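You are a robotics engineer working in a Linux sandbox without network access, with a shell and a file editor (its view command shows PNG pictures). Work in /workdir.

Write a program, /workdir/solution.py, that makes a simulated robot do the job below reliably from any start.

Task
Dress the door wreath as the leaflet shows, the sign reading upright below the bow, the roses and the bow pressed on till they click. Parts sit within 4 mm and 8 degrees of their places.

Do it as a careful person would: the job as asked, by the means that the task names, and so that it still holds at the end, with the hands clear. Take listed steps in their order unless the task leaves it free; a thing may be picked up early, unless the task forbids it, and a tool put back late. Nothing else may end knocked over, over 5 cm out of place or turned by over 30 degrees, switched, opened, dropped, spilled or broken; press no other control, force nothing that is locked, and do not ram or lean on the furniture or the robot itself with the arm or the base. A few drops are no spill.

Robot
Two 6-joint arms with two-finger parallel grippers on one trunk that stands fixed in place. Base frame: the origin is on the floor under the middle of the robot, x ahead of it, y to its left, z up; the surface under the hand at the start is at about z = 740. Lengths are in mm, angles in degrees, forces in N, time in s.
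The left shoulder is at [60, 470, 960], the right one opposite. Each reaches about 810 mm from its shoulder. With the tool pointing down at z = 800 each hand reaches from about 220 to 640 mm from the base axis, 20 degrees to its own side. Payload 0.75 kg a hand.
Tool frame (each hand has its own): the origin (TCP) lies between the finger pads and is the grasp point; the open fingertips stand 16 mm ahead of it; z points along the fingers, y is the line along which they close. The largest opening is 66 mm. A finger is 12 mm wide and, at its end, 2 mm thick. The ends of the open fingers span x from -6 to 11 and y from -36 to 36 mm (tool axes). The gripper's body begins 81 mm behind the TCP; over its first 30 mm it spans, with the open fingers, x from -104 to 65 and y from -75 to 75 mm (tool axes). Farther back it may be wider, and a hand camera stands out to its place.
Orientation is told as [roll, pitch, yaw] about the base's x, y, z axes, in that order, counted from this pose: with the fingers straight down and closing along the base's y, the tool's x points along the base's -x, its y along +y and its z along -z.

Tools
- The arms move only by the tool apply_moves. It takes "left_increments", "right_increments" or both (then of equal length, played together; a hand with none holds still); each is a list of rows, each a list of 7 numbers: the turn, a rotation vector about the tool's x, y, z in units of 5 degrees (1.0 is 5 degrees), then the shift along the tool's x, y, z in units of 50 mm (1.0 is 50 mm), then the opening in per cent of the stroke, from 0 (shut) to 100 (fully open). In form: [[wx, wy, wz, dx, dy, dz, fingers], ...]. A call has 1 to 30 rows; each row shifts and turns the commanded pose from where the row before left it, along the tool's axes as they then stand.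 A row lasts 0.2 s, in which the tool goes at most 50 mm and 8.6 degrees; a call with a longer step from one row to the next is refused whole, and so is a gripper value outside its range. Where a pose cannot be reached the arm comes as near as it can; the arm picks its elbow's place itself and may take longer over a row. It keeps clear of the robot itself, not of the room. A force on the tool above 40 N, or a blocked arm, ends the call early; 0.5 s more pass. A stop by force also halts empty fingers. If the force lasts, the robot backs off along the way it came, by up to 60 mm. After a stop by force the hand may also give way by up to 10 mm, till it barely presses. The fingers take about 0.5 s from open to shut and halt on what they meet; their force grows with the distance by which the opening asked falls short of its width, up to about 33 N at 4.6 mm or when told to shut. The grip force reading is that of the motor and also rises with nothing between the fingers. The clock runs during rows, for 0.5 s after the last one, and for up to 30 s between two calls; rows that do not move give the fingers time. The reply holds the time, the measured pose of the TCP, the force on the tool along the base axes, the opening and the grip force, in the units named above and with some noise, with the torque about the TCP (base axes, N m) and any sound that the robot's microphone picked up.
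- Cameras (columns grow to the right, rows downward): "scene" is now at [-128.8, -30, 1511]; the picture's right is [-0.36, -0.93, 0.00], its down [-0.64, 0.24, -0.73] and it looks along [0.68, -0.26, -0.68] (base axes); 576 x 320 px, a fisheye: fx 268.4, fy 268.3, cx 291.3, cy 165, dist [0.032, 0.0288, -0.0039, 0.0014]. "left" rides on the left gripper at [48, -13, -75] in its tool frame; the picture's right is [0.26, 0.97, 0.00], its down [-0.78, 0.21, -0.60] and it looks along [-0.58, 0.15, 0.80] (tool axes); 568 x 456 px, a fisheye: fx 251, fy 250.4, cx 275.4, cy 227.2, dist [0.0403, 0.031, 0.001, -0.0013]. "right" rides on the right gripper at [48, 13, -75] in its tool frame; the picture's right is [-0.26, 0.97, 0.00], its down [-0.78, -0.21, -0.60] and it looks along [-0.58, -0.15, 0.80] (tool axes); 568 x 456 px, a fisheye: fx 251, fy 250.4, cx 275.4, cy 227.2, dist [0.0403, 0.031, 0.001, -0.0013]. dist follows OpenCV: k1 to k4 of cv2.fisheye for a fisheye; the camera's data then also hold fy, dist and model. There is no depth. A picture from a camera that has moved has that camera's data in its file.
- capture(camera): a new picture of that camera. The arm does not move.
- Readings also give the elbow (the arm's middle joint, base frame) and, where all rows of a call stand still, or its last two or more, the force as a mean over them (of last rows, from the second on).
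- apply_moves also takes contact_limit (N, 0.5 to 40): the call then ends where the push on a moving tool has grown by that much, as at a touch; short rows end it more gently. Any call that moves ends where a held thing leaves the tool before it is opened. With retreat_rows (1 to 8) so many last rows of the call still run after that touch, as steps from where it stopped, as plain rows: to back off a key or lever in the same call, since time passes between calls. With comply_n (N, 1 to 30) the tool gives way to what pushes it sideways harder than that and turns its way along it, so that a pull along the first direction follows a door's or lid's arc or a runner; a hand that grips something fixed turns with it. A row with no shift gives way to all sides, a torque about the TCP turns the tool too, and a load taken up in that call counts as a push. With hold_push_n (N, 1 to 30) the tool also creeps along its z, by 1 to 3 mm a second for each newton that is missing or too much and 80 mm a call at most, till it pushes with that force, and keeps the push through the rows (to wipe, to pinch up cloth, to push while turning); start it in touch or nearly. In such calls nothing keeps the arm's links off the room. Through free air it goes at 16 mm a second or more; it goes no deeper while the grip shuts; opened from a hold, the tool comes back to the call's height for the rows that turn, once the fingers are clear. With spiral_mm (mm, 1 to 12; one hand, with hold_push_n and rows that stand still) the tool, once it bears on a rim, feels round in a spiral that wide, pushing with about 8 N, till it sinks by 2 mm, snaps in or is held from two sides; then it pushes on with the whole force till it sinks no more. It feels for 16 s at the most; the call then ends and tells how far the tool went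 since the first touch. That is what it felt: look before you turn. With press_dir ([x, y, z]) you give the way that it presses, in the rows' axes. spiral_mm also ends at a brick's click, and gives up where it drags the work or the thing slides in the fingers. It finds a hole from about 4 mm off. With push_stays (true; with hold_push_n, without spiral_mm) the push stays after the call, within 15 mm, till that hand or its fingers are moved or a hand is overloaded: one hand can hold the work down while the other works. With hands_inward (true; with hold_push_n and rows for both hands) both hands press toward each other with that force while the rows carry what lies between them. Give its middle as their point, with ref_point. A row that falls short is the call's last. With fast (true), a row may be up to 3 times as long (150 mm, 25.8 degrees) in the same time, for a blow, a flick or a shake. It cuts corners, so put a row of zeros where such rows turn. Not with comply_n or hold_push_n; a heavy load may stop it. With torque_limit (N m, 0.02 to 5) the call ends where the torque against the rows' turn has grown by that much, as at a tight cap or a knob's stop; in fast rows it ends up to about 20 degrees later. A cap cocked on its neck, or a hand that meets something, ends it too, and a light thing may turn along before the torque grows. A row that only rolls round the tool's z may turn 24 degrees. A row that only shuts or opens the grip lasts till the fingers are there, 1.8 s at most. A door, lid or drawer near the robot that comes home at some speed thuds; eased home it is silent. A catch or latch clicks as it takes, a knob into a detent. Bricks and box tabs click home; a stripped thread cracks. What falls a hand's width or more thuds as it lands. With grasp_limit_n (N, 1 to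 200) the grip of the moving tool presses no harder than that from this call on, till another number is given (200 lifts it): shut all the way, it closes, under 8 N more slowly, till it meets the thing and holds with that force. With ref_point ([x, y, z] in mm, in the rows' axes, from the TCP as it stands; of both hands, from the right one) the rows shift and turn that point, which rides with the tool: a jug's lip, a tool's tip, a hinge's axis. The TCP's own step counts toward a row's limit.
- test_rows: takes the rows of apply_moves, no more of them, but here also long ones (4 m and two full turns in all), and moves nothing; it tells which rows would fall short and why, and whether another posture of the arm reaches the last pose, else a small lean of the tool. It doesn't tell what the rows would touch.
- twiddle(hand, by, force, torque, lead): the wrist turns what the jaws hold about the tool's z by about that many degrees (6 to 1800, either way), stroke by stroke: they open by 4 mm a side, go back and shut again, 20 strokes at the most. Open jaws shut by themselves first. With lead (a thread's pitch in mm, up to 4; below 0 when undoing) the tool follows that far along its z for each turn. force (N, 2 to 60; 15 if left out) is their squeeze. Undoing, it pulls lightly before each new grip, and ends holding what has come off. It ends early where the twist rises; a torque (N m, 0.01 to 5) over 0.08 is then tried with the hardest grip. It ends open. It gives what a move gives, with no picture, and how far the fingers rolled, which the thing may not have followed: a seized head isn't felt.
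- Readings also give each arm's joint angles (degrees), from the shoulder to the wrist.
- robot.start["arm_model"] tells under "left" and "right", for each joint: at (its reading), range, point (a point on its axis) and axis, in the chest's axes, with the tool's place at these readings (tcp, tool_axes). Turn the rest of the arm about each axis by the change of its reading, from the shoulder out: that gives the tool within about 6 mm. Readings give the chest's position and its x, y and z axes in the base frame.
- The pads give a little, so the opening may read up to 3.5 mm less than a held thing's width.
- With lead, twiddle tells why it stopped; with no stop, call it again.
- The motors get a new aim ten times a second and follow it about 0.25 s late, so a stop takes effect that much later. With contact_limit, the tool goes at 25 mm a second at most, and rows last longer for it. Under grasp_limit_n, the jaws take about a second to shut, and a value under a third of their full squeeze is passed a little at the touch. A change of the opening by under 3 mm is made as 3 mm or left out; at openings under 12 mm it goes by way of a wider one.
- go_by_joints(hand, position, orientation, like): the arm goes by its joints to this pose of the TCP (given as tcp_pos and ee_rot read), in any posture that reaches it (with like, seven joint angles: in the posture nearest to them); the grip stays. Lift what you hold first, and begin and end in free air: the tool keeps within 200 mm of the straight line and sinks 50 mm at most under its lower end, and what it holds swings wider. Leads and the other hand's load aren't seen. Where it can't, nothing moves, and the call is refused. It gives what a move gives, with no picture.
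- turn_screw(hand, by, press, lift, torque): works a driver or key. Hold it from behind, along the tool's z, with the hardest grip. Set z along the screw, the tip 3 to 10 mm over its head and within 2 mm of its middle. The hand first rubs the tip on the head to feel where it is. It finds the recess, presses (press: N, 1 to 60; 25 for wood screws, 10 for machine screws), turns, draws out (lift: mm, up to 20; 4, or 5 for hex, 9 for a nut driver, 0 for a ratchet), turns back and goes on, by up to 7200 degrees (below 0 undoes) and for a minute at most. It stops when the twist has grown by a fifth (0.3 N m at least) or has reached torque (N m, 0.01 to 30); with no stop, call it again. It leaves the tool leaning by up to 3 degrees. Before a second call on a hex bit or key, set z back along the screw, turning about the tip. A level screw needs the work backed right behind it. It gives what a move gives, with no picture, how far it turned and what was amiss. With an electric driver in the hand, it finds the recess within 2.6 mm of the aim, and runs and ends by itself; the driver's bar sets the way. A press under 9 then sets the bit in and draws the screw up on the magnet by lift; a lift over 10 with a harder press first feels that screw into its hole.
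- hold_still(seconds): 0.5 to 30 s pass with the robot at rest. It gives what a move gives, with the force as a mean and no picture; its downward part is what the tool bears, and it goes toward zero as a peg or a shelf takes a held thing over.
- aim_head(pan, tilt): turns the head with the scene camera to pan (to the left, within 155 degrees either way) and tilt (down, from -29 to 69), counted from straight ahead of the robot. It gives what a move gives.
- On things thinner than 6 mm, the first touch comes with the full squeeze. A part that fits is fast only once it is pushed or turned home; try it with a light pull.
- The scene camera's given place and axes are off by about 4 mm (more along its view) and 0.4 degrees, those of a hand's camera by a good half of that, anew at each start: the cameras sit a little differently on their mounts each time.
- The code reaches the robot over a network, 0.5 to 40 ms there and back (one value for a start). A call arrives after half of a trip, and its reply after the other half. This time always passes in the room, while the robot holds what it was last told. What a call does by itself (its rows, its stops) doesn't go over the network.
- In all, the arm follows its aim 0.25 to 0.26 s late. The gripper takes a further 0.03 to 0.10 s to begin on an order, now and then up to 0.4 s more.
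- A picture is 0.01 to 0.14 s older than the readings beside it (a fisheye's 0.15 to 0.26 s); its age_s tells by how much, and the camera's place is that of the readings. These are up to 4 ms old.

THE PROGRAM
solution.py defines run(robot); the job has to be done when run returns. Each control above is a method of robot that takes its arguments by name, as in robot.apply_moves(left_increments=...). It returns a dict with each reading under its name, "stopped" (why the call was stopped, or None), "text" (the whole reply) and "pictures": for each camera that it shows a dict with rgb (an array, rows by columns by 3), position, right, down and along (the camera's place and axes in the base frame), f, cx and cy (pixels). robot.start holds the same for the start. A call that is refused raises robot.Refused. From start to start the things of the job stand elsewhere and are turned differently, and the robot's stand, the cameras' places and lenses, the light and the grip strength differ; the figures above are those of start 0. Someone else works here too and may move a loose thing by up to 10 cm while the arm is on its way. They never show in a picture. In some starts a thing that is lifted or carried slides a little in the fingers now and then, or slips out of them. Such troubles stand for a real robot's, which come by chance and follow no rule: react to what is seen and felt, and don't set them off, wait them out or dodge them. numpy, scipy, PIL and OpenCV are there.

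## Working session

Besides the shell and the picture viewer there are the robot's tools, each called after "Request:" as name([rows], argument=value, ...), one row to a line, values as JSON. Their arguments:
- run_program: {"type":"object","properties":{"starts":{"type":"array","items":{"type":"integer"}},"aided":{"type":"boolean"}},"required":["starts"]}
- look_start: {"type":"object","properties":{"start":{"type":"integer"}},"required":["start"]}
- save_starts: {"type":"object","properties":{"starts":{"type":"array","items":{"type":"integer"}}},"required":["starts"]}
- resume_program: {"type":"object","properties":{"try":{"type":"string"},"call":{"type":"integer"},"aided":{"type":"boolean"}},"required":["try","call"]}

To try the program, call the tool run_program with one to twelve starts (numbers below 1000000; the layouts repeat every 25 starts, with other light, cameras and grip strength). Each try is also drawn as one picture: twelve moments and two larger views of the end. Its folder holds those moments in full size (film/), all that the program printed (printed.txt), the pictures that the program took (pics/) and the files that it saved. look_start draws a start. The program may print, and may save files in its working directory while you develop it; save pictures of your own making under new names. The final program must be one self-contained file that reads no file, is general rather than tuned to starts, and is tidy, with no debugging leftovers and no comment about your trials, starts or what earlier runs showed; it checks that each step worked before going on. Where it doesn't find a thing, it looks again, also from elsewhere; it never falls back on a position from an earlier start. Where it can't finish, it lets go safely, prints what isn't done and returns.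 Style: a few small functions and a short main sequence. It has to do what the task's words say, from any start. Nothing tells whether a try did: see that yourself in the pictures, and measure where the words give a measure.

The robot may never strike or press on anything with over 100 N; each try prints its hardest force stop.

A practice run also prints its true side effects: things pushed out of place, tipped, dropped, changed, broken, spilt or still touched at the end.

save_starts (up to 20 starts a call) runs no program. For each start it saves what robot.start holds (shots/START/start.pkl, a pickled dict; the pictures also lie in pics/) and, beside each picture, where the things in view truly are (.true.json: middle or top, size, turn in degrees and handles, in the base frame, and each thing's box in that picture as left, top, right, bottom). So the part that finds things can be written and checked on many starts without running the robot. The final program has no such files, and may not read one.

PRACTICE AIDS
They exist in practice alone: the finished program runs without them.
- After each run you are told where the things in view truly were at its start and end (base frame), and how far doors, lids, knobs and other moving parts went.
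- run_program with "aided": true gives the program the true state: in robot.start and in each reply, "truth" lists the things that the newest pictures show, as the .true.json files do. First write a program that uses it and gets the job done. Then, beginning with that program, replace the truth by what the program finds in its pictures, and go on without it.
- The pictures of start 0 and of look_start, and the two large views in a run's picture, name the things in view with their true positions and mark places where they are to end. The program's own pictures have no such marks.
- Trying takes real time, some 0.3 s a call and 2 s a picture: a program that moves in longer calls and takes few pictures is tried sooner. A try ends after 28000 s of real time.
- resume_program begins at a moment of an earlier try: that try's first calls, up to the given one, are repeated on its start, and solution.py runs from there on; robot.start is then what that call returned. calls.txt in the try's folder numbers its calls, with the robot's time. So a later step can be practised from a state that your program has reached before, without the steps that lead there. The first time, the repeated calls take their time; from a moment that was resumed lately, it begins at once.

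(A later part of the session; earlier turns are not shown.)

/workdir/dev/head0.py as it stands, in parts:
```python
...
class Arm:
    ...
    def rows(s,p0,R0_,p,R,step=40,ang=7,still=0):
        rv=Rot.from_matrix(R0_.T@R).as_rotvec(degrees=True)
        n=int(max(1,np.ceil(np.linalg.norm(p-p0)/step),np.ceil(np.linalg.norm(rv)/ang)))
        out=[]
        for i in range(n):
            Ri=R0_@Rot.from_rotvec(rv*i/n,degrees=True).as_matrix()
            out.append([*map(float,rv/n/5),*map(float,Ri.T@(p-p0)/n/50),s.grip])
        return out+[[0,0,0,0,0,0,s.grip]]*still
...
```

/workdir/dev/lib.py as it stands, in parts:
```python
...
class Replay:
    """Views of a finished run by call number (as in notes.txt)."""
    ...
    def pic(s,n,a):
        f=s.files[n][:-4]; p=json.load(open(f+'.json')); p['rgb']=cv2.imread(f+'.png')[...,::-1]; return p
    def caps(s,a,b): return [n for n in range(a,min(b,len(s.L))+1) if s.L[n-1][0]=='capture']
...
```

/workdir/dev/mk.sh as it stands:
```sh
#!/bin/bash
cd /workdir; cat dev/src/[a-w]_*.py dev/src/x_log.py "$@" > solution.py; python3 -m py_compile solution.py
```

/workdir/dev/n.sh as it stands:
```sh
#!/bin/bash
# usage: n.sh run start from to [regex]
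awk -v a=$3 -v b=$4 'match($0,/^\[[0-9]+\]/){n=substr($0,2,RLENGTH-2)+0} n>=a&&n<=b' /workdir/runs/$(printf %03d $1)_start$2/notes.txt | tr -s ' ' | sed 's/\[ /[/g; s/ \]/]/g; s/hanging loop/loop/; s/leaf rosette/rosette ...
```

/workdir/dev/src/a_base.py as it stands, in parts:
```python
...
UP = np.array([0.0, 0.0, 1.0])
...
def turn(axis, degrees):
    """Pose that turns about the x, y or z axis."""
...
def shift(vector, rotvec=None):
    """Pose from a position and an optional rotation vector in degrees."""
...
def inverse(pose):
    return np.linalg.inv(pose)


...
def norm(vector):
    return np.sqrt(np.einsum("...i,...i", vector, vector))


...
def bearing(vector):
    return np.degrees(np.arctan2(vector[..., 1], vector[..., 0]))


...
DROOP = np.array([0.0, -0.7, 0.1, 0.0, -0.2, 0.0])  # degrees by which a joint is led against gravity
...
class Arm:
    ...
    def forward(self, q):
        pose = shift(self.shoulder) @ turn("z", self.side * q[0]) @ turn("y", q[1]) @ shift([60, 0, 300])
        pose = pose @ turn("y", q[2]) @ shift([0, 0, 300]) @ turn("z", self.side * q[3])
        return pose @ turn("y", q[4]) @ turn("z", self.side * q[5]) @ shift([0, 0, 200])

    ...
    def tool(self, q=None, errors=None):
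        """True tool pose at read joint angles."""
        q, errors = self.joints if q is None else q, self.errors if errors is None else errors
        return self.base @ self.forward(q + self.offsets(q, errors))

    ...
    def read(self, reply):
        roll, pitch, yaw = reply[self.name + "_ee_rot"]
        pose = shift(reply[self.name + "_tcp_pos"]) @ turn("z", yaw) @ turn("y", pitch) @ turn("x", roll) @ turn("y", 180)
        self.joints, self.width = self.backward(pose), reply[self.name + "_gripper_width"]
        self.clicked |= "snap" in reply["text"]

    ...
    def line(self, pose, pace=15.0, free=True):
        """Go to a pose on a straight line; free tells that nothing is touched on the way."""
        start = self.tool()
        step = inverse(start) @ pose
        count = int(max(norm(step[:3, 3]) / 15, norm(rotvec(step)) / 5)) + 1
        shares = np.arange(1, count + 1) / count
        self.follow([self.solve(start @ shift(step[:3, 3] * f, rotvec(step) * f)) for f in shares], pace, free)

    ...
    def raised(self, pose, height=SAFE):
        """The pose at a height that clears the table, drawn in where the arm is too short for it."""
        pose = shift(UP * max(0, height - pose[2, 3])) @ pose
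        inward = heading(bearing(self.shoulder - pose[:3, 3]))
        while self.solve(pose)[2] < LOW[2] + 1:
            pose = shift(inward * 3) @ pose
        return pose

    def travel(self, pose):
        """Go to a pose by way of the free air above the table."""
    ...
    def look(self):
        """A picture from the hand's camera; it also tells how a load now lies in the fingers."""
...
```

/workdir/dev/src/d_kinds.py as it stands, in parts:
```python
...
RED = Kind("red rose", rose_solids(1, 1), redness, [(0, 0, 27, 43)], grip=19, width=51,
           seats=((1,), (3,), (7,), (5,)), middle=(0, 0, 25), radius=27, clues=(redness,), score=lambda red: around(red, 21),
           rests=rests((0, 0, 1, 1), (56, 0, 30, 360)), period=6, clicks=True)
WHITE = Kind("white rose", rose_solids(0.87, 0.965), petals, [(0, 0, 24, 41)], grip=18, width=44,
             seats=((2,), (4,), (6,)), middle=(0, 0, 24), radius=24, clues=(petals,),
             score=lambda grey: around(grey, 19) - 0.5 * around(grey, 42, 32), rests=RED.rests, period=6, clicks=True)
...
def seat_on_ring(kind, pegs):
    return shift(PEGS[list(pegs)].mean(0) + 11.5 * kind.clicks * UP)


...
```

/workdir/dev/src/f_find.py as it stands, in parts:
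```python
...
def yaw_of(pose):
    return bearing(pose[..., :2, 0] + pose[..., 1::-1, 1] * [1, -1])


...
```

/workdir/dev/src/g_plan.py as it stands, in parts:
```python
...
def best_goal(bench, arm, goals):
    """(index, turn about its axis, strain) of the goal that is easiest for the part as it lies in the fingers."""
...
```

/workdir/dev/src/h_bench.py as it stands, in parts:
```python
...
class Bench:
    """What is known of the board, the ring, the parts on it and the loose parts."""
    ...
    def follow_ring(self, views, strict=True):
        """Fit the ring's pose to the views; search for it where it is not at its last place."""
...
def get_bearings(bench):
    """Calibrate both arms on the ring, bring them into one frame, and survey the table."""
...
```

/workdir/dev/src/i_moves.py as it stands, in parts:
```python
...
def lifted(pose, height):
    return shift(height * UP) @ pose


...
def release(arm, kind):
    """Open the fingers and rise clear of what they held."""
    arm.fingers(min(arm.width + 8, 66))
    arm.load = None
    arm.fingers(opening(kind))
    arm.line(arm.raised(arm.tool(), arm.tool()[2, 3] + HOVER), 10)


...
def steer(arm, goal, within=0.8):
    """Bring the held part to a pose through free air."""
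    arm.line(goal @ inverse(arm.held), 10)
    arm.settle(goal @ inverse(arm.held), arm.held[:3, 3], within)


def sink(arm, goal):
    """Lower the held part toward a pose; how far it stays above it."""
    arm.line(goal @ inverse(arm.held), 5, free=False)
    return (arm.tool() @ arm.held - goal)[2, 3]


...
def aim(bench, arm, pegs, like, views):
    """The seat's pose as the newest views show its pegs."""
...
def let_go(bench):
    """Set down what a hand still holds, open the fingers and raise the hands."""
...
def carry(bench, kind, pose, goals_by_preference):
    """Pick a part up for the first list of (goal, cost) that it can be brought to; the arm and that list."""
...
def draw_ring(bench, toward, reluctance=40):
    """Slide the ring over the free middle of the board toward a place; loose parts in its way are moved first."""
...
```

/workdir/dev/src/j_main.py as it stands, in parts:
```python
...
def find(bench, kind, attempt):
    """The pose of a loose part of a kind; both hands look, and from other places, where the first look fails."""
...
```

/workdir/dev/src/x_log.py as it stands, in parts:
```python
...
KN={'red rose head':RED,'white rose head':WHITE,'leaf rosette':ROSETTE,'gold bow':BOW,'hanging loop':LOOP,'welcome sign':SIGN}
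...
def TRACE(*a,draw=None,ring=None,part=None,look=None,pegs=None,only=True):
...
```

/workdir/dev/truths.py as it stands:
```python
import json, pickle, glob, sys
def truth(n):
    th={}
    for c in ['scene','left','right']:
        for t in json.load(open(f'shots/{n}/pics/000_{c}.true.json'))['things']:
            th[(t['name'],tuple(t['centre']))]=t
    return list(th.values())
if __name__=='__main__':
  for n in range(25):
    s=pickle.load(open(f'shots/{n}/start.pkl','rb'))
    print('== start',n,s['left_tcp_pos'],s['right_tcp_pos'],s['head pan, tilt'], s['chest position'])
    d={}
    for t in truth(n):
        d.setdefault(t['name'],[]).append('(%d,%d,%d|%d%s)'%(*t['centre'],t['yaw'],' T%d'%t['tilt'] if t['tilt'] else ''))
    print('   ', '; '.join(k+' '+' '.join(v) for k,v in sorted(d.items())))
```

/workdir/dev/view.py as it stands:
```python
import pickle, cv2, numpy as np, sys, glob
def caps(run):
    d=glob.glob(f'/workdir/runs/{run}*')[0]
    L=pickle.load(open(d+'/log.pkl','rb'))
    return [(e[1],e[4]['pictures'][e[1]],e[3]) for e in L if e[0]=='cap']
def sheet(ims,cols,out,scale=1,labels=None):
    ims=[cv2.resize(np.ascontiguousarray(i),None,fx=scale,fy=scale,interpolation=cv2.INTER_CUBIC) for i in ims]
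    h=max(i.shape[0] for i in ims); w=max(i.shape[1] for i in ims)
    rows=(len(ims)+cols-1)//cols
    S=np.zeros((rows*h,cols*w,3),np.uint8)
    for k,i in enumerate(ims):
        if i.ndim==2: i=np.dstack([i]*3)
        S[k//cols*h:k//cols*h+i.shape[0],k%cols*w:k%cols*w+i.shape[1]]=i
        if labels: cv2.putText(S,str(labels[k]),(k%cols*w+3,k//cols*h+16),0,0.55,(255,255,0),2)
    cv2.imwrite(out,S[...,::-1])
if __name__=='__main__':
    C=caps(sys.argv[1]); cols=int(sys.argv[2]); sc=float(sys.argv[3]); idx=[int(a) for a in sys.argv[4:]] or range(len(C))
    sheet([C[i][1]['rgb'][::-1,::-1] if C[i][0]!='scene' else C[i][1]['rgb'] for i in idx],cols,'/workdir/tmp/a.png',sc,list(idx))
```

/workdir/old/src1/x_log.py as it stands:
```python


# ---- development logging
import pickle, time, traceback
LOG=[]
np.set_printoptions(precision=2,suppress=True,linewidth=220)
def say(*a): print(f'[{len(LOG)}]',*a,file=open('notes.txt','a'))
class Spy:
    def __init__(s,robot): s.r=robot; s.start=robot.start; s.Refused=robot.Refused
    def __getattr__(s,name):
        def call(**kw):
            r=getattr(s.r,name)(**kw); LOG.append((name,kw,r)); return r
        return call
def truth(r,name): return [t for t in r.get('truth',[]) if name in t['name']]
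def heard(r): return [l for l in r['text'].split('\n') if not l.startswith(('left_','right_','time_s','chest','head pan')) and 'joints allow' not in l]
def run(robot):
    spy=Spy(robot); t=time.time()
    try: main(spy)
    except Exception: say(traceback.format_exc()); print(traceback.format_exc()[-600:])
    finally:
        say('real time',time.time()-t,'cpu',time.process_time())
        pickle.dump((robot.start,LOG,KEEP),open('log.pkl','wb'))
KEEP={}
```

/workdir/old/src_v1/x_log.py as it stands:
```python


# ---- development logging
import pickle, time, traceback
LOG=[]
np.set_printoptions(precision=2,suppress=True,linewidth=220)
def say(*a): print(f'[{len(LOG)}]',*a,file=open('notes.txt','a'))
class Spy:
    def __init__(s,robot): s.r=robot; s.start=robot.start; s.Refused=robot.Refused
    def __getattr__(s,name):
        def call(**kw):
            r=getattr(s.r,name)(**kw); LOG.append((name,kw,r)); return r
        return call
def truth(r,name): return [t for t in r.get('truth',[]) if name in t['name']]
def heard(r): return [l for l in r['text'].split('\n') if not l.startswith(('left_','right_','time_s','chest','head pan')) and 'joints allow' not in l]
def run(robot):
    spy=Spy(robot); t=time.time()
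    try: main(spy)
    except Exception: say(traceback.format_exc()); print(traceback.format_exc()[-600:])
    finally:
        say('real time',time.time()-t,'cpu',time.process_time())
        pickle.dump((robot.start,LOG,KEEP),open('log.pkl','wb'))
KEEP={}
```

View /workdir/runs/024_start0/film.png

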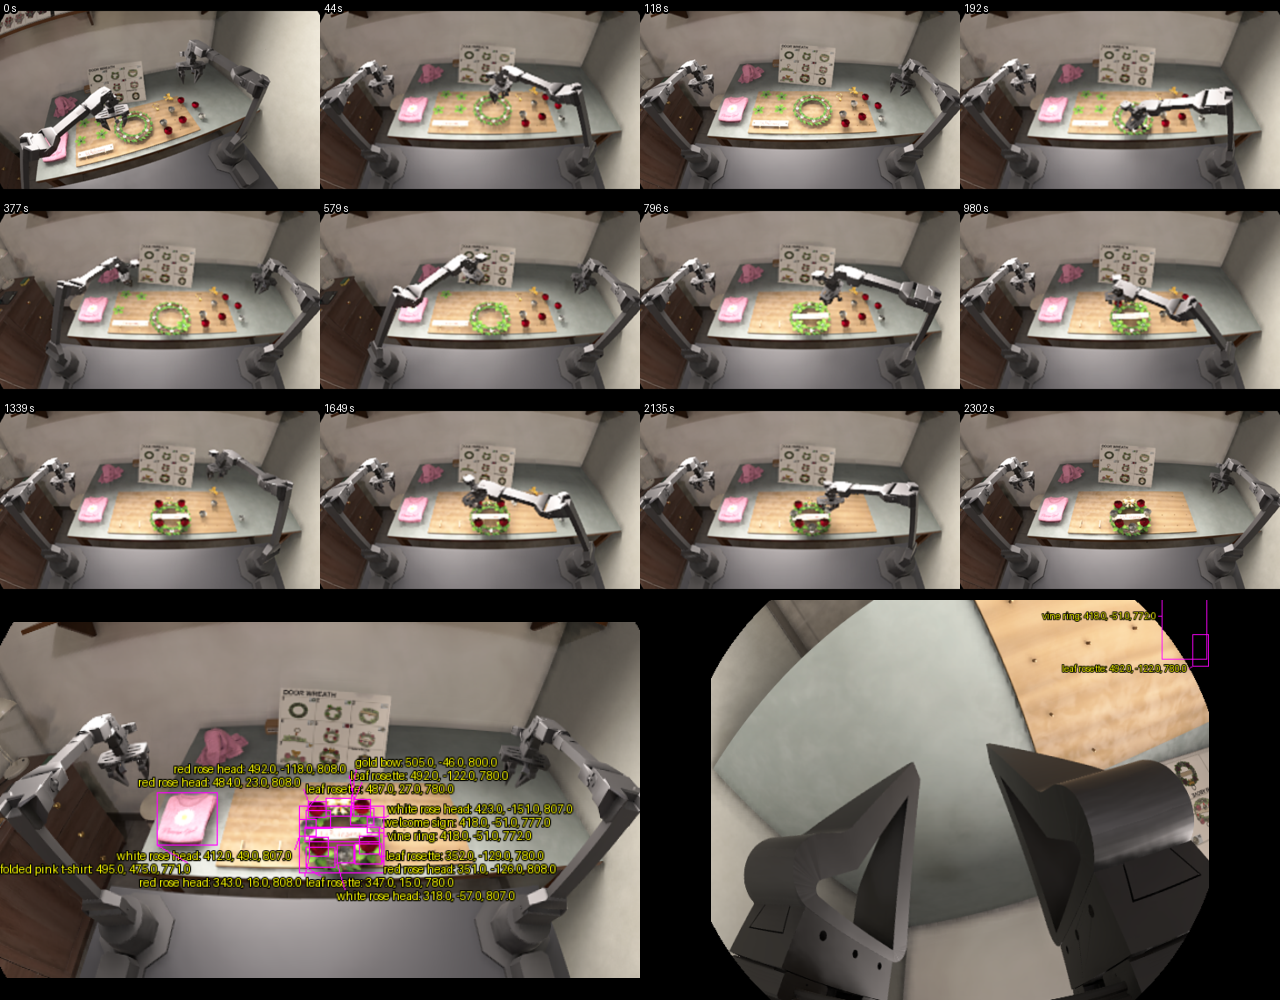

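```bash
cd /workdir; cat > dev/tries.py <<'EOF'
import sys,re,glob,numpy as np
run=int(sys.argv[1]); only=sys.argv[2] if len(sys.argv)>2 else ''
def vec(s): return np.array(s.split(),float)
tot={}
for d in sorted(glob.glob(f'/workdir/runs/{run:03d}_start*')):
    cur=None; rows=[]
    for l in open(d+'/notes.txt'):
        m=re.match(r'\[(\d+)\] (.*)',l)
        if not m: continue
        n,t=m.groups()
        if t.startswith('grab'): cur=dict(n=n,kind=t[5:8],tries=[],end=''); rows.append(cur)
        elif cur is None: continue
        elif t.startswith('hover'):
            v=re.findall(r'\[([-\d. e+]+)\]',t); q=vec(v[1]); e=None
            if len(v)>2: e=vec(v[2]); tilt=re.search(r'tilt (\d+)',t)[1]
            cur['tries'].append(f"({e[0]:.0f},{e[1]:.0f},z{e[2]-vec(v[0])[2]:.0f},t{tilt})" if e is not None else '()'); cur.setdefault('q',q)
        elif t.startswith('sink'): cur['tries'][-1]+=f"{float(t.split()[1]):.0f}"
        elif t.startswith('slide'): cur['tries'][-1]+='s'
        elif t.startswith('press'): cur['tries'][-1]+='p' if 'False' in t else 'P'
        elif t.startswith('check'): cur['end']='OK'
        elif t.startswith('TROUBLE') and not cur['end']: cur['end']='FAIL'
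    for r in rows:
        if r['tries']:
            tot.setdefault(r['kind'],[]).append(len(r['tries']) if r['end']=='OK' else 0)
            if only=='all' or only and r['kind'] in only or not only and (len(r['tries'])>1 or r['end']!='OK'): print(d.split('start')[1],r['n'],r['kind'],r['q'].astype(int).tolist(),' '.join(r['tries'][:4]),len(r['tries']),r['end'])
for k,v in tot.items(): print(k,''.join(map(str,v)))
EOF
python3 dev/tries.py 24
```

```text
0 727 red [50, 51, 57, -5, 41, -2] (0,-4,z1,t1)8 (1,-1,z-0,t4)4ppP 2 OK
0 904 red [40, 40, 74, -2, 51, -4] (1,-1,z1,t1)7 (4,0,z-1,t5)6 (-1,-3,z-1,t5)5ppP 3 OK
0 1087 whi [59, 49, 59, -13, 47, 21] (2,1,z-2,t1)8 (6,-3,z-3,t3)9 (2,-5,z-7,t11)2ppppp (2,-13,z2,t61)-0p 7 FAIL
0 1245 whi [59, 50, 56, -14, 50, 22] (4,0,z-2,t0)10 (5,-2,z-5,t4)11 (4,-5,z-4,t6)4ppppp (7,0,z-4,t6)9 7 FAIL
0 1398 whi [60, 48, 63, -18, 41, 26] (2,0,z-2,t1)8 (9,-2,z-1,t0)4ppppp (5,-4,z-2,t3)9 (6,0,z-1,t2)9 7 FAIL
0 1803 bow [38, 52, 54, 20, 59, -69] (-4,2,z-2,t1)10 (1,0,z-2,t1)2ppP 2 OK
1 784 red [48, 58, 49, 3, 31, -6] (-5,3,z-1,t1)10 (-4,3,z-3,t3)5ppP 2 OK
1 875 red [57, 47, 64, -1, 48, -3] (-1,0,z-2,t1)9 (1,1,z-2,t1)8 (-4,-7,z-2,t2)9 (-1,-3,z-3,t2)4pP 4 OK
1 1075 red [57, 49, 62, 3, 34, 3] (1,1,z-4,t7)8 (2,-1,z-3,t7)4P 2 OK
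1 1194 whi [57, 58, 48, -23, 41, 31] (2,6,z0,t1)3ppppp (6,9,z-0,t4)3ppppp (-1,5,z-0,t2)9 (4,10,z0,t0)3ppppp 7 FAIL
1 1362 whi [56, 58, 46, -11, 46, 14] (1,6,z1,t1)9 (3,7,z0,t1)6 (-1,4,z1,t1)8 (-1,8,z1,t1)3ppppp 7 FAIL
1 1520 whi [57, 58, 45, -17, 48, 24] (1,6,z-2,t7)5ppppp (3,6,z-2,t7)4ppppp (0,6,z-2,t6)8 (-0,8,z-1,t5)-0ppppp 7 FAIL
1 1693 whi [56, 56, 49, -10, 44, 13] (-0,6,z1,t1)8 (2,7,z1,t1)3ppppp (0,8,z1,t1)6 (-2,8,z1,t1)1ppppp 7 FAIL
1 1855 whi [57, 54, 54, -15, 42, 22] (-1,6,z3,t1)7 (1,6,z2,t1)7 (-3,3,z1,t2)4p (-1,8,z2,t1)7 7 FAIL
1 2016 whi [56, 54, 54, -14, 43, 21] (1,6,z2,t0)8 (3,7,z2,t1)4ppppp (-1,5,z1,t1)7 (-1,7,z0,t2)2ppppp 7 FAIL
1 2178 whi [56, 52, 57, -15, 40, 20] (-1,6,z2,t1)7 (2,8,z2,t1)5ppppp (1,6,z2,t1)7 (-0,7,z2,t1)4ppppp 7 FAIL
1 2342 whi [57, 54, 51, -14, 50, 23] (1,6,z0,t1)6 (3,8,z-0,t1)-1ppppp (-3,4,z-2,t6)8 (-3,8,z-2,t6)2ppppp 7 FAIL
1 2504 whi [57, 53, 53, -14, 49, 22] (1,6,z0,t0)3ppppp (4,8,z1,t1)6 (-2,6,z1,t1)8 (-3,10,z1,t2)3ppppp 7 FAIL
12 281 lea [45, 60, 48, 32, 33, -43] (1,-0,z-0,t0)6 (2,-2,z-0,t1)8 (-1,2,z-2,t3)0s 3 OK
2 314 lea [49, 60, 53, 50, 21, -61] (-0,-1,z1,t0)5sssss (2,-2,z0,t0)8 (-2,2,z0,t0)5s 3 OK
2 1066 whi [57, 50, 57, -9, 47, 19] (1,1,z-1,t2)8 (1,3,z-1,t1)9 (-4,0,z-1,t2)5ppP 3 OK
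3 368 lea [51, 51, 62, -10, 34, 16] (0,-1,z-1,t0)6 (2,-2,z-3,t4)-1s 2 OK
3 704 lea [30, 45, 66, -1, 66, 15] ()11 ()9 (-5,1,z-1,t1)9 (-3,5,z-2,t1)10 5 OK
3 875 sig [38, 45, 68, 9, 56, -36] (1,-1,z-1,t0)2sssss (-1,-1,z2,t0)2sssss (-2,2,z1,t0)2sssss (4,-1,z2,t0)6 7 FAIL
5 854 red [51, 58, 50, 4, 28, -5] (-1,0,z-1,t1)7 (0,1,z-0,t1)8 (-2,-4,z-1,t2)8 (-2,1,z-2,t2)2ppP 4 OK
5 1222 whi [60, 59, 45, -12, 38, 22] (1,3,z1,t1)6 (4,5,z-0,t3)6 (1,1,z-1,t7)2P 3 OK
5 1489 bow [45, 51, 58, 8, 38, -50] ()4ppppp ()7 ()-0ppppp ()3ppppp 7 FAIL
5 1656 bow [38, 55, 52, 37, 49, -62] (-2,-1,z-2,t0)7 (0,2,z-2,t0)8 (-0,-5,z-6,t8)10 (-4,-2,z-8,t10)8 7 FAIL
lea 1111111113111113111215111111111
sig 111101
han 1111
red 2131241211114111
whi 000111000000000311311
bow 2001
```

```bash
cd /workdir; W=150 dev/n.sh 24 1 1100 1235 "ring|aim|hover|check|>>|TROU|pull" | head -14;  W=150 dev/n.sh 24 0 1090 1260 "ring|aim" | sed -n '1,3p;9,14p'
```

```text
[1101] >> ['heard: snap'] None
[1122] ring 0.6 [477.1 -9.1 775.1] 3.8 [2 -2.1 -1.1] ringerr [8.1 11.9] 0.8 #159
[1122] check red rose 0.6 [-0.5 0.4 -0.2] 0.5 -0.2 ringerr [8.1 11.9] 0.8 parterr [8.8 10.9 -0.9] T 0 yaw 3 #162
[1141] ring 0.48 [476.6 -8 775.3] 3.8 [-0.5 1.1 0.2] ringerr [7.6 13] 0.8 #163
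[1142] >> [] stopped in row 9 (right hand): the arm was blocked; the commanded pose is now the measured one
[1142] TROUBLE the right arm stopped short: stopped in row 9 (right hand): the arm was blocked; the commanded pose is now the measured one
[1166] ring 0.57 [476.6 -8.3 774.8] 3.9 [0 -0.2 -0.5] ringerr [7.6 12.7] 0.9 #164
[1201] ring 0.65 [474.6 -8.3 775] 3.6 [-2.1 -0 0.2] ringerr [5.6 12.7] 0.6 #171
[1205] aim 0.28 [1.4 5.3 0.3] ringerr [4.3 17.9] -1.0 parterr [3.5 11.4 0.6] T 0 yaw -2 #173
[1207] hover [0.1 -0.4 13.3] [57 58 48 -23 41 31] TRUE [2.2 6.1 13.5] tilt 1 yaw 1
[1220] aim 0.3 [0.3 -0.6 -0.2] ringerr [4.2 18.3] -1.2 parterr [2.7 11.5 0.6] T 4 yaw -1 #175
[1225] hover [0 0.5 13.9] [57 59 46 -23 43 31] TRUE [6.2 9.1 13.5] tilt 4 yaw 0
[1094] ring 0.64 [414 -48.7 774.1] 2.2 [0.2 -0.2 -0.7] ringerr [-7 5.3] 0.2 #160
[1100] aim 0.14 [1.9 -2.5 -0.1] ringerr [-3.4 2.9] 1.1 parterr [-8.7 5.4 -0.5] T 1 yaw -2 #162
[1100] ring 0.54 [414.9 -48.3 773.6] 2.2 [-2.7 2.8 -0.3] ringerr [-6.1 5.7] 0.2 #163
[1161] aim 0.13 [0.7 0.9 -0.1] ringerr [-3.9 6.3] 0.4 parterr [-3.9 15.6 -4.2] T 62 yaw -1 #174
[1161] ring 0.49 [414 -45.9 773.4] 1.8 [-2 -1.2 0.8] ringerr [-6 5.1] -0.2 #175
[1171] aim 0.12 [0.3 0.9 -0.2] ringerr [-5 6] 0.2 parterr [-4 15.2 -4.8] T 62 yaw -1 #177
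[1171] ring 0.48 [414.2 -45.8 773.4] 1.7 [-0.8 -0.7 0.3] ringerr [-5.8 5.2] -0.3 #178
[1215] ring 0.62 [413.3 -46.1 774.8] 1.9 [-0.9 -0.3 1.4] ringerr [-6.7 4.9] -0.1 #180
[1252] ring 0.64 [413.4 -46 773.6] 1.6 [0.1 0.1 -1.1] ringerr [-6.6 5] -0.4 #187
```

```bash
cd /workdir; python3 - <<'EOF'
exec(open('/workdir/dev/lib.py').read())
ims=[]
for st,n in((1,1205),(0,1100),(5,1240),(2,1085)):
    R=Replay(24,st); c=R.caps(n-12,n)[-1]; ims.append(R.pic(c,'right')['rgb'][::-1,::-1])
    if st<2: ims.append(cv2.resize(cv2.imread(f'{R.d}/draw/{[162,173][st]}.jpg')[...,::-1],(456,456)))
sheet(ims,3,'tmp/a.png')
EOF
```

```text
(no output)
```

View /workdir/tmp/a.png

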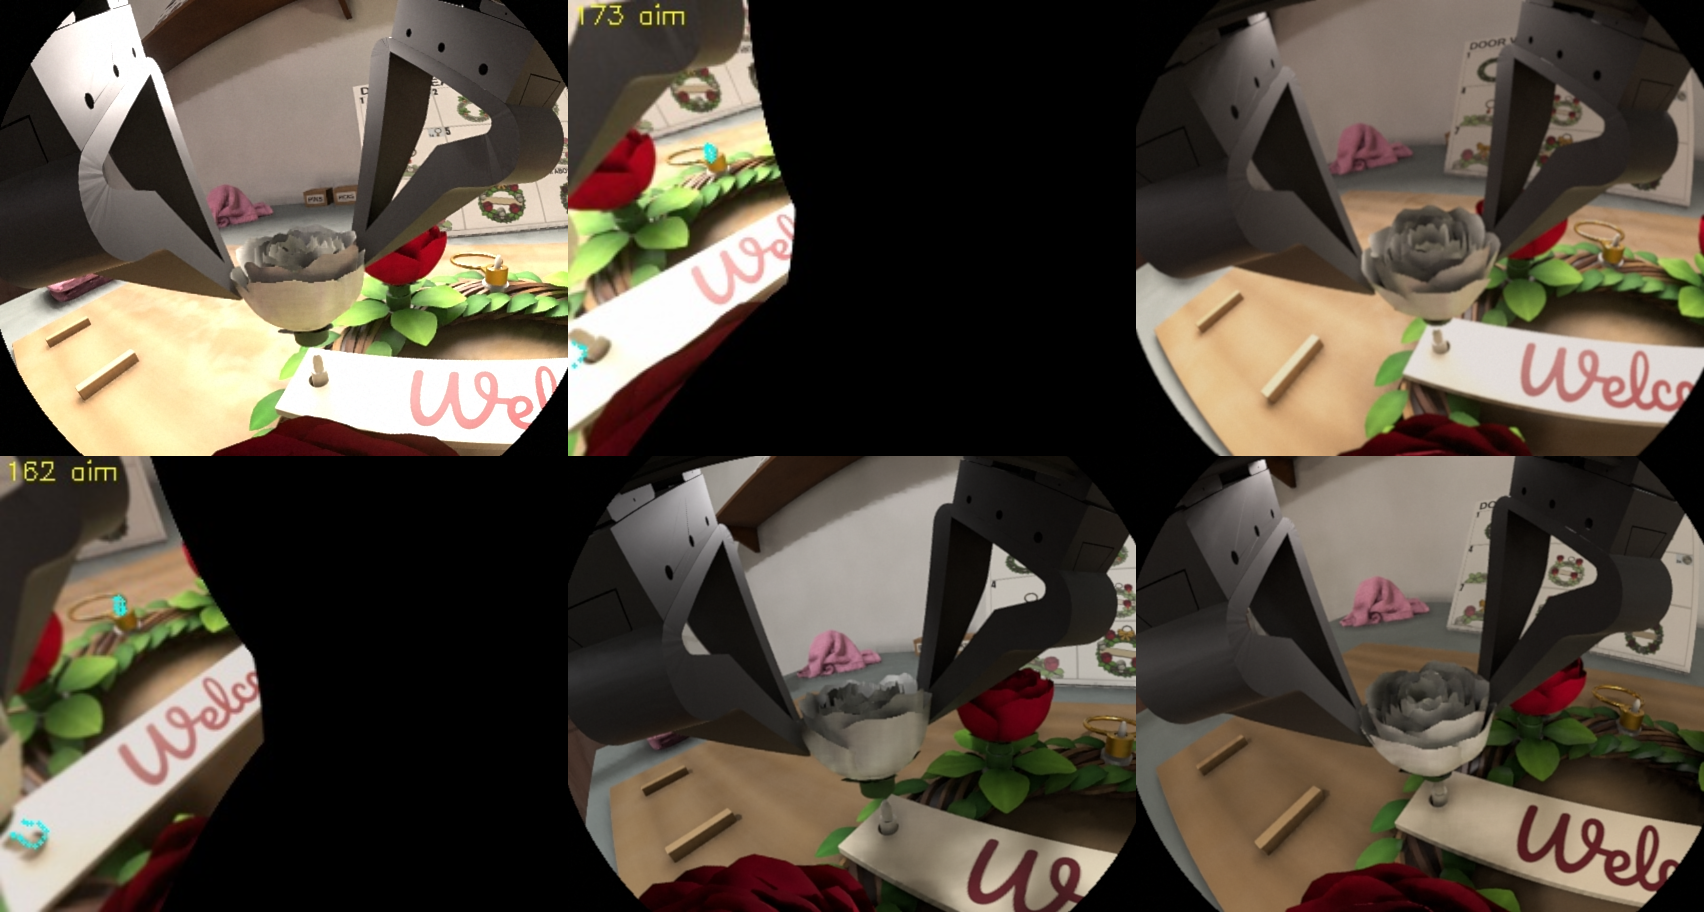

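```bash
cd /workdir; cat > dev/e13.py <<'EOF'
GRIP_FORCE=200
def main(robot):
    bench=KEEP['bench']=Bench(robot); get_bearings(bench); draw_ring(bench,np.array([330,0]))
    rng=np.random.default_rng(int(robot.start['left_tcp_pos'][0]*10)); OUT=[]
    def truth(arm,kind,pegs):
        robot.capture(camera=arm.name); T=STATE['truth']; R=STATE['ring']
        seat=R@turn('z',45*np.rint((yaw_of(bench.ring)-yaw_of(R))/45))@seat_on_ring(kind,pegs); c=[t for t in T if KN.get(t['name']) is kind and t['foot_top_z'][1]>815]
        t=min(c,key=lambda t:norm(np.array(t['centre'][:2])-seat[:2,3])); return np.array(t['centre'])-seat[:3,3]-(21.8 if kind is RED else 20.3)*UP,t['tilt'],seat[:3,3]
    for kind,peg in [(WHITE,2),(RED,1),(WHITE,4),(RED,7),(WHITE,6),(RED,3)]:
        pegs=(peg,)
        try:
            pose=find(bench,kind,0); arm,goals=carry(bench,kind,pose,[[(bench.seat(kind,pegs),0)]]); _,like,cost=best_goal(bench,arm,goals)
            arm.travel(arm.raised(bench.seat(kind,pegs)@like@inverse(arm.held))); views=[arm.look()]; bench.follow_ring(views,False)
            for trial in range(10):
                method=['wipe','wipe','spiral','wipe','plain'][trial%5]
                steer(arm,lifted(bench.seat(kind,pegs)@like,18.5),2); seat=aim(bench,arm,pegs,like,views)
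                out=bearing(seat[:3,3]-arm.shoulder); F=turn('z',out)[:3,:3]
                inj=rng.normal(0,[1.3,1,0]); seat=shift(F@inj)@seat; at=lambda a,c,z: shift(F@[a,c,z+9.5])@seat
                a0={'wipe':-3.5,'plain':-1.5,'spiral':0}[method]
                steer(arm,at(a0,0,5)); e0,t0,s0=truth(arm,kind,pegs); zs=[]; note=''
                def now(): return F.T@(arm.tool()@arm.held-at(0,0,0))[:3,3]
                h=now()
                if method=='plain': sink(arm,at(a0,0,-9.5)); zs.append(now())
                elif method=='wipe':
                    for a,c in[(-3.5,0),(-3,2.5),(-2,-2.5),(-1,2.5),(0,-2.5),(1,2.5),(2,-2.5),(3,2.5)]:
                        sink(arm,at(a,c,-7)); zs.append(now())
                        if zs[-1][2]<-3 or zs[-1][2]<zs[0][2]-2: break
                else:
                    sink(arm,at(0,0,0)); zs.append(now()); d=(arm.tool()[:3,:3].T@-UP).tolist()
                    r=robot.apply_moves(**{arm.name+'_increments':[[0,0,0,0,0,0,0]]*3},hold_push_n=5,spiral_mm=4,press_dir=d); arm.read(r); zs.append(now())
                    note=str(r['stopped'])+'|'.join(l for l in r['text'].split('\n') if not l.startswith(('left','right','time','chest','head','stops')))
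                    arm.sent=arm.forward(arm.joints+DROOP); arm.way=np.zeros(6)
                e1,t1,s1=truth(arm,kind,pegs)
                OUT.append(dict(kind=kind.name,peg=peg,method=method,e0=F.T@e0-h*[1,1,0],h=h,e1=F.T@e1,t0=t0,t1=t1,ring=F.T@(s1-s0),zs=np.array(zs),note=note,clicked=arm.clicked,inj=inj)); pickle.dump(OUT,open('out.pkl','wb'))
                if arm.clicked or t1>5: break
                arm.line(lifted(arm.tool(),(seat-arm.tool()@arm.held)[2,3]+18.5),5,free=False)
            if arm.clicked: release(arm,kind); bench.placed.append((kind,pegs))
            else: let_go(bench)
        except Trouble as t:
            TRACE('TROUBLE',t); let_go(bench)
EOF
dev/mk.sh dev/e13.py
```

```text
(no output)
```

Request:
run_program(starts=[0,7,9], aided=true)

```text
start 0: the program ran to its end; ended at 1503 s after 1315 calls; force stops 0; side effects: none; picture: runs/025_start0/film.png
truly, at the start (base frame, mm): vine ring middle [490.0, -70.0, 772.0], turned -90.0 degrees; leaf rosette middle [638.0, 267.0, 754.0], turned 117.0 degrees; leaf rosette middle [617.0, 141.0, 754.0], turned -65.0 degrees; leaf rosette middle [496.0, 292.0, 754.0], turned 13.0 degrees; leaf rosette middle [504.0, 144.0, 754.0], turned -15.0 degrees; welcome sign middle [380.0, 195.0, 761.0], turned -90.0 degrees; hanging loop middle [612.0, -270.0, 754.0], turned -90.0 degrees; red rose head middle [365.0, -260.0, 771.0], turned -90.0 degrees; red rose head middle [412.0, -381.0, 771.0], turned 167.0 degrees; red rose head middle [587.0, -456.0, 771.0], turned -92.0 degrees; red rose head middle [511.0, -537.0, 762.0], turned -33.0 degrees; white rose head middle [526.0, -352.0, 769.0], turned -52.0 degrees; white rose head middle [437.0, -257.0, 769.0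], turned -11.0 degrees; white rose head middle [399.0, -524.0, 760.0], turned 123.0 degrees; gold bow middle [665.0, -381.0, 763.0], turned 179.0 degrees; wreath board middle [495.0, -70.0, 749.0], turned -90.0 degrees
truly, at the end (base frame, mm): vine ring middle [388.0, -81.0, 772.0], turned -111.0 degrees; leaf rosette middle [638.0, 267.0, 754.0], turned 117.0 degrees; leaf rosette middle [617.0, 141.0, 754.0], turned -65.0 degrees; leaf rosette middle [496.0, 292.0, 754.0], turned 13.0 degrees; leaf rosette middle [504.0, 144.0, 754.0], turned -15.0 degrees; welcome sign middle [380.0, 195.0, 761.0], turned -90.0 degrees; hanging loop middle [612.0, -270.0, 754.0], turned -90.0 degrees; red rose head middle [548.0, -166.0, 771.0], turned -29.0 degrees; red rose head middle [412.0, -381.0, 771.0], turned 167.0 degrees; red rose head middle [587.0, -456.0, 771.0], turned -92.0 degrees; red rose head middle [511.0, -537.0, 762.0], turned -33.0 degrees; white rose head middle [526.0, -352.0, 769.0], turned -52.0 degrees; white rose head middle [483.0, -298.0, 769.0], turned 148.0 degrees; white rose head middle [399.0, -524.0, 760.0], turned 123.0 degrees; gold bow middle [665.0, -381.0, 763.0], turned 179.0 degrees; wreath board middle [495.0, -70.0, 749.0], turned -90.0 degrees

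start 7: the program ran to its end; ended at 1363 s after 1160 calls; force stops 0; side effects: none; picture: runs/025_start7/film.png
truly, at the start (base frame, mm): vine ring middle [490.0, 30.0, 772.0], turned -90.0 degrees; leaf rosette middle [640.0, 388.0, 754.0], turned 120.0 degrees; leaf rosette middle [638.0, 245.0, 754.0], turned 99.0 degrees; leaf rosette middle [503.0, 362.0, 754.0], turned -40.0 degrees; leaf rosette middle [504.0, 244.0, 754.0], turned -15.0 degrees; welcome sign middle [380.0, 295.0, 761.0], turned -90.0 degrees; hanging loop middle [612.0, -170.0, 754.0], turned -90.0 degrees; red rose head middle [343.0, -170.0, 771.0], turned 90.0 degrees; red rose head middle [402.0, -406.0, 762.0], turned 89.0 degrees; red rose head middle [331.0, -318.0, 771.0], turned 75.0 degrees; red rose head middle [455.0, -228.0, 771.0], turned -13.0 degrees; white rose head middle [548.0, -330.0, 769.0], turned -108.0 degrees; white rose head middle [503.0, -138.0, 769.0], turned 54.0 degrees; white rose head middle [447.0, -330.0, 769.0], turned -90.0 degrees; gold bow middle [654.0, -273.0, 763.0], turned -58.0 degrees; wreath board middle [495.0, 30.0, 749.0], turned -90.0 degrees
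truly, at the end (base frame, mm): vine ring middle [415.0, -2.0, 772.0], turned -102.0 degrees; leaf rosette middle [640.0, 388.0, 754.0], turned 120.0 degrees; leaf rosette middle [638.0, 245.0, 754.0], turned 99.0 degrees; leaf rosette middle [503.0, 362.0, 754.0], turned -40.0 degrees; leaf rosette middle [504.0, 244.0, 754.0], turned -15.0 degrees; welcome sign middle [380.0, 295.0, 761.0], turned -90.0 degrees; hanging loop middle [612.0, -170.0, 754.0], turned -90.0 degrees; red rose head middle [551.0, -207.0, 771.0], turned 37.0 degrees; red rose head middle [402.0, -406.0, 762.0], turned 89.0 degrees; red rose head middle [331.0, -318.0, 771.0], turned 75.0 degrees; red rose head middle [498.0, -137.0, 771.0], turned -3.0 degrees; white rose head middle [548.0, -330.0, 769.0], turned -109.0 degrees; white rose head middle [417.0, -216.0, 766.0], turned -92.0 degrees; white rose head middle [447.0, -330.0, 769.0], turned -90.0 degrees; gold bow middle [654.0, -273.0, 763.0], turned -59.0 degrees; folded pink t-shirt middle [495.0, 575.0, 771.0], turned -89.0 degrees

start 9: the program ran to its end; ended at 1475 s after 1268 calls; force stops 0; side effects: none; picture: runs/025_start9/film.png
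truly, at the start (base frame, mm): vine ring middle [490.0, -20.0, 772.0], turned -90.0 degrees; leaf rosette middle [730.0, 349.0, 745.0], turned 101.0 degrees; leaf rosette middle [617.0, 191.0, 754.0], turned -65.0 degrees; leaf rosette middle [485.0, 319.0, 754.0], turned -79.0 degrees; leaf rosette middle [504.0, 194.0, 754.0], turned -15.0 degrees; welcome sign middle [380.0, 245.0, 761.0], turned -90.0 degrees; hanging loop middle [612.0, -220.0, 754.0], turned -90.0 degrees; red rose head middle [365.0, -210.0, 771.0], turned -90.0 degrees; red rose head middle [408.0, -306.0, 771.0], turned -15.0 degrees; red rose head middle [365.0, -380.0, 771.0], turned -90.0 degrees; red rose head middle [531.0, -295.0, 771.0], turned -55.0 degrees; white rose head middle [537.0, -392.0, 769.0], turned -41.0 degrees; white rose head middle [436.0, -224.0, 769.0], turned 175.0 degrees; white rose head middle [438.0, -470.0, 760.0], turned 87.0 degrees; gold bow middle [708.0, -326.0, 754.0], turned -148.0 degrees; wreath board middle [495.0, -20.0, 749.0], turned -90.0 degrees
truly, at the end (base frame, mm): vine ring middle [391.0, -29.0, 772.0], turned -88.0 degrees; leaf rosette middle [730.0, 349.0, 745.0], turned 101.0 degrees; leaf rosette middle [617.0, 191.0, 754.0], turned -65.0 degrees; leaf rosette middle [485.0, 319.0, 754.0], turned -79.0 degrees; leaf rosette middle [504.0, 194.0, 754.0], turned -15.0 degrees; welcome sign middle [380.0, 245.0, 761.0], turned -90.0 degrees; hanging loop middle [612.0, -220.0, 754.0], turned -90.0 degrees; red rose head middle [498.0, -169.0, 771.0], turned 144.0 degrees; red rose head middle [408.0, -306.0, 771.0], turned -16.0 degrees; red rose head middle [365.0, -380.0, 771.0], turned -90.0 degrees; red rose head middle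 [531.0, -295.0, 771.0], turned -55.0 degrees; white rose head middle [537.0, -392.0, 769.0], turned -41.0 degrees; white rose head middle [409.0, -51.0, 769.0], turned -61.0 degrees; white rose head middle [438.0, -470.0, 760.0], turned 87.0 degrees; gold bow middle [708.0, -326.0, 754.0], turned -148.0 degrees; wreath board middle [495.0, -20.0, 749.0], turned -90.0 degrees
```

```bash
cd /workdir; ls; ls dev dev/src runs | head -120; wc -l dev/src/*; cat dev/e13.py
```

```text
__pycache__
dev
old
pics
runs
shots
solution.py
start0
tmp
dev:
aid.py
cal1.py
cal2.py
cal3.py
e1.py
e10.py
e11.py
e12.py
e13.py
e2.py
e3.py
e4.py
e5.py
e6.py
e7.py
e8.py
e9.py
edge.py
fing.py
fing2.py
fr1.py
fr2.py
fr3.py
fr4.py
geo.py
head0.py
leaf.py
lib.py
mk.sh
mont.py
n.sh
plot.py
show.py
src
t1.py
t2.py
tries.py
truths.py
view.py

dev/src:
a_base.py
b_view.py
c_fit.py
d_kinds.py
e_ring.py
f_find.py
g_plan.py
h_bench.py
i_moves.py
j_main.py
x_log.py

runs:
002_start1
004_start0
005_start16
006_start0
006_start7
006_start9
007_start21
007_start22
008_start7
009_start7
010_start7
011_start7
012_start7
013_start7
014_start0
015_start0
016_start0
017_start0
018_start0
019_start0
020_start1
020_start13
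020_start16
020_start2
020_start22
020_start24
021_start0
021_start1
021_start10
021_start11
021_start2
021_start3
021_start4
021_start5
021_start6
021_start7
021_start8
021_start9
022_start7
023_start0
023_start13
023_start16
023_start21
023_start3
023_start5
023_start8
024_start0
024_start1
024_start12
024_start2
024_start3
024_start5
025_start0
025_start7
025_start9
  266 dev/src/a_base.py
  161 dev/src/b_view.py
   82 dev/src/c_fit.py
  120 dev/src/d_kinds.py
   99 dev/src/e_ring.py
   89 dev/src/f_find.py
  111 dev/src/g_plan.py
  154 dev/src/h_bench.py
  216 dev/src/i_moves.py
  101 dev/src/j_main.py
   64 dev/src/x_log.py
 1463 total
GRIP_FORCE=200
def main(robot):
    bench=KEEP['bench']=Bench(robot); get_bearings(bench); draw_ring(bench,np.array([330,0]))
    rng=np.random.default_rng(int(robot.start['left_tcp_pos'][0]*10)); OUT=[]
    def truth(arm,kind,pegs):
        robot.capture(camera=arm.name); T=STATE['truth']; R=STATE['ring']
        seat=R@turn('z',45*np.rint((yaw_of(bench.ring)-yaw_of(R))/45))@seat_on_ring(kind,pegs); c=[t for t in T if KN.get(t['name']) is kind and t['foot_top_z'][1]>815]
        t=min(c,key=lambda t:norm(np.array(t['centre'][:2])-seat[:2,3])); return np.array(t['centre'])-seat[:3,3]-(21.8 if kind is RED else 20.3)*UP,t['tilt'],seat[:3,3]
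    for kind,peg in [(WHITE,2),(RED,1),(WHITE,4),(RED,7),(WHITE,6),(RED,3)]:
        pegs=(peg,)
        try:
            pose=find(bench,kind,0); arm,goals=carry(bench,kind,pose,[[(bench.seat(kind,pegs),0)]]); _,like,cost=best_goal(bench,arm,goals)
            arm.travel(arm.raised(bench.seat(kind,pegs)@like@inverse(arm.held))); views=[arm.look()]; bench.follow_ring(views,False)
            for trial in range(10):
                method=['wipe','wipe','spiral','wipe','plain'][trial%5]
                steer(arm,lifted(bench.seat(kind,pegs)@like,18.5),2); seat=aim(bench,arm,pegs,like,views)
                out=bearing(seat[:3,3]-arm.shoulder); F=turn('z',out)[:3,:3]
                inj=rng.normal(0,[1.3,1,0]); seat=shift(F@inj)@seat; at=lambda a,c,z: shift(F@[a,c,z+9.5])@seat
                a0={'wipe':-3.5,'plain':-1.5,'spiral':0}[method]
                steer(arm,at(a0,0,5)); e0,t0,s0=truth(arm,kind,pegs); zs=[]; note=''
                def now(): return F.T@(arm.tool()@arm.held-at(0,0,0))[:3,3]
                h=now()
                if method=='plain': sink(arm,at(a0,0,-9.5)); zs.append(now())
                elif method=='wipe':
                    for a,c in[(-3.5,0),(-3,2.5),(-2,-2.5),(-1,2.5),(0,-2.5),(1,2.5),(2,-2.5),(3,2.5)]:
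                        sink(arm,at(a,c,-7)); zs.append(now())
                        if zs[-1][2]<-3 or zs[-1][2]<zs[0][2]-2: break
                else:
                    sink(arm,at(0,0,0)); zs.append(now()); d=(arm.tool()[:3,:3].T@-UP).tolist()
                    r=robot.apply_moves(**{arm.name+'_increments':[[0,0,0,0,0,0,0]]*3},hold_push_n=5,spiral_mm=4,press_dir=d); arm.read(r); zs.append(now())
                    note=str(r['stopped'])+'|'.join(l for l in r['text'].split('\n') if not l.startswith(('left','right','time','chest','head','stops')))
                    arm.sent=arm.forward(arm.joints+DROOP); arm.way=np.zeros(6)
                e1,t1,s1=truth(arm,kind,pegs)
                OUT.append(dict(kind=kind.name,peg=peg,method=method,e0=F.T@e0-h*[1,1,0],h=h,e1=F.T@e1,t0=t0,t1=t1,ring=F.T@(s1-s0),zs=np.array(zs),note=note,clicked=arm.clicked,inj=inj)); pickle.dump(OUT,open('out.pkl','wb'))
                if arm.clicked or t1>5: break
                arm.line(lifted(arm.tool(),(seat-arm.tool()@arm.held)[2,3]+18.5),5,free=False)
            if arm.clicked: release(arm,kind); bench.placed.append((kind,pegs))
            else: let_go(bench)
        except Trouble as t:
            TRACE('TROUBLE',t); let_go(bench)
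```

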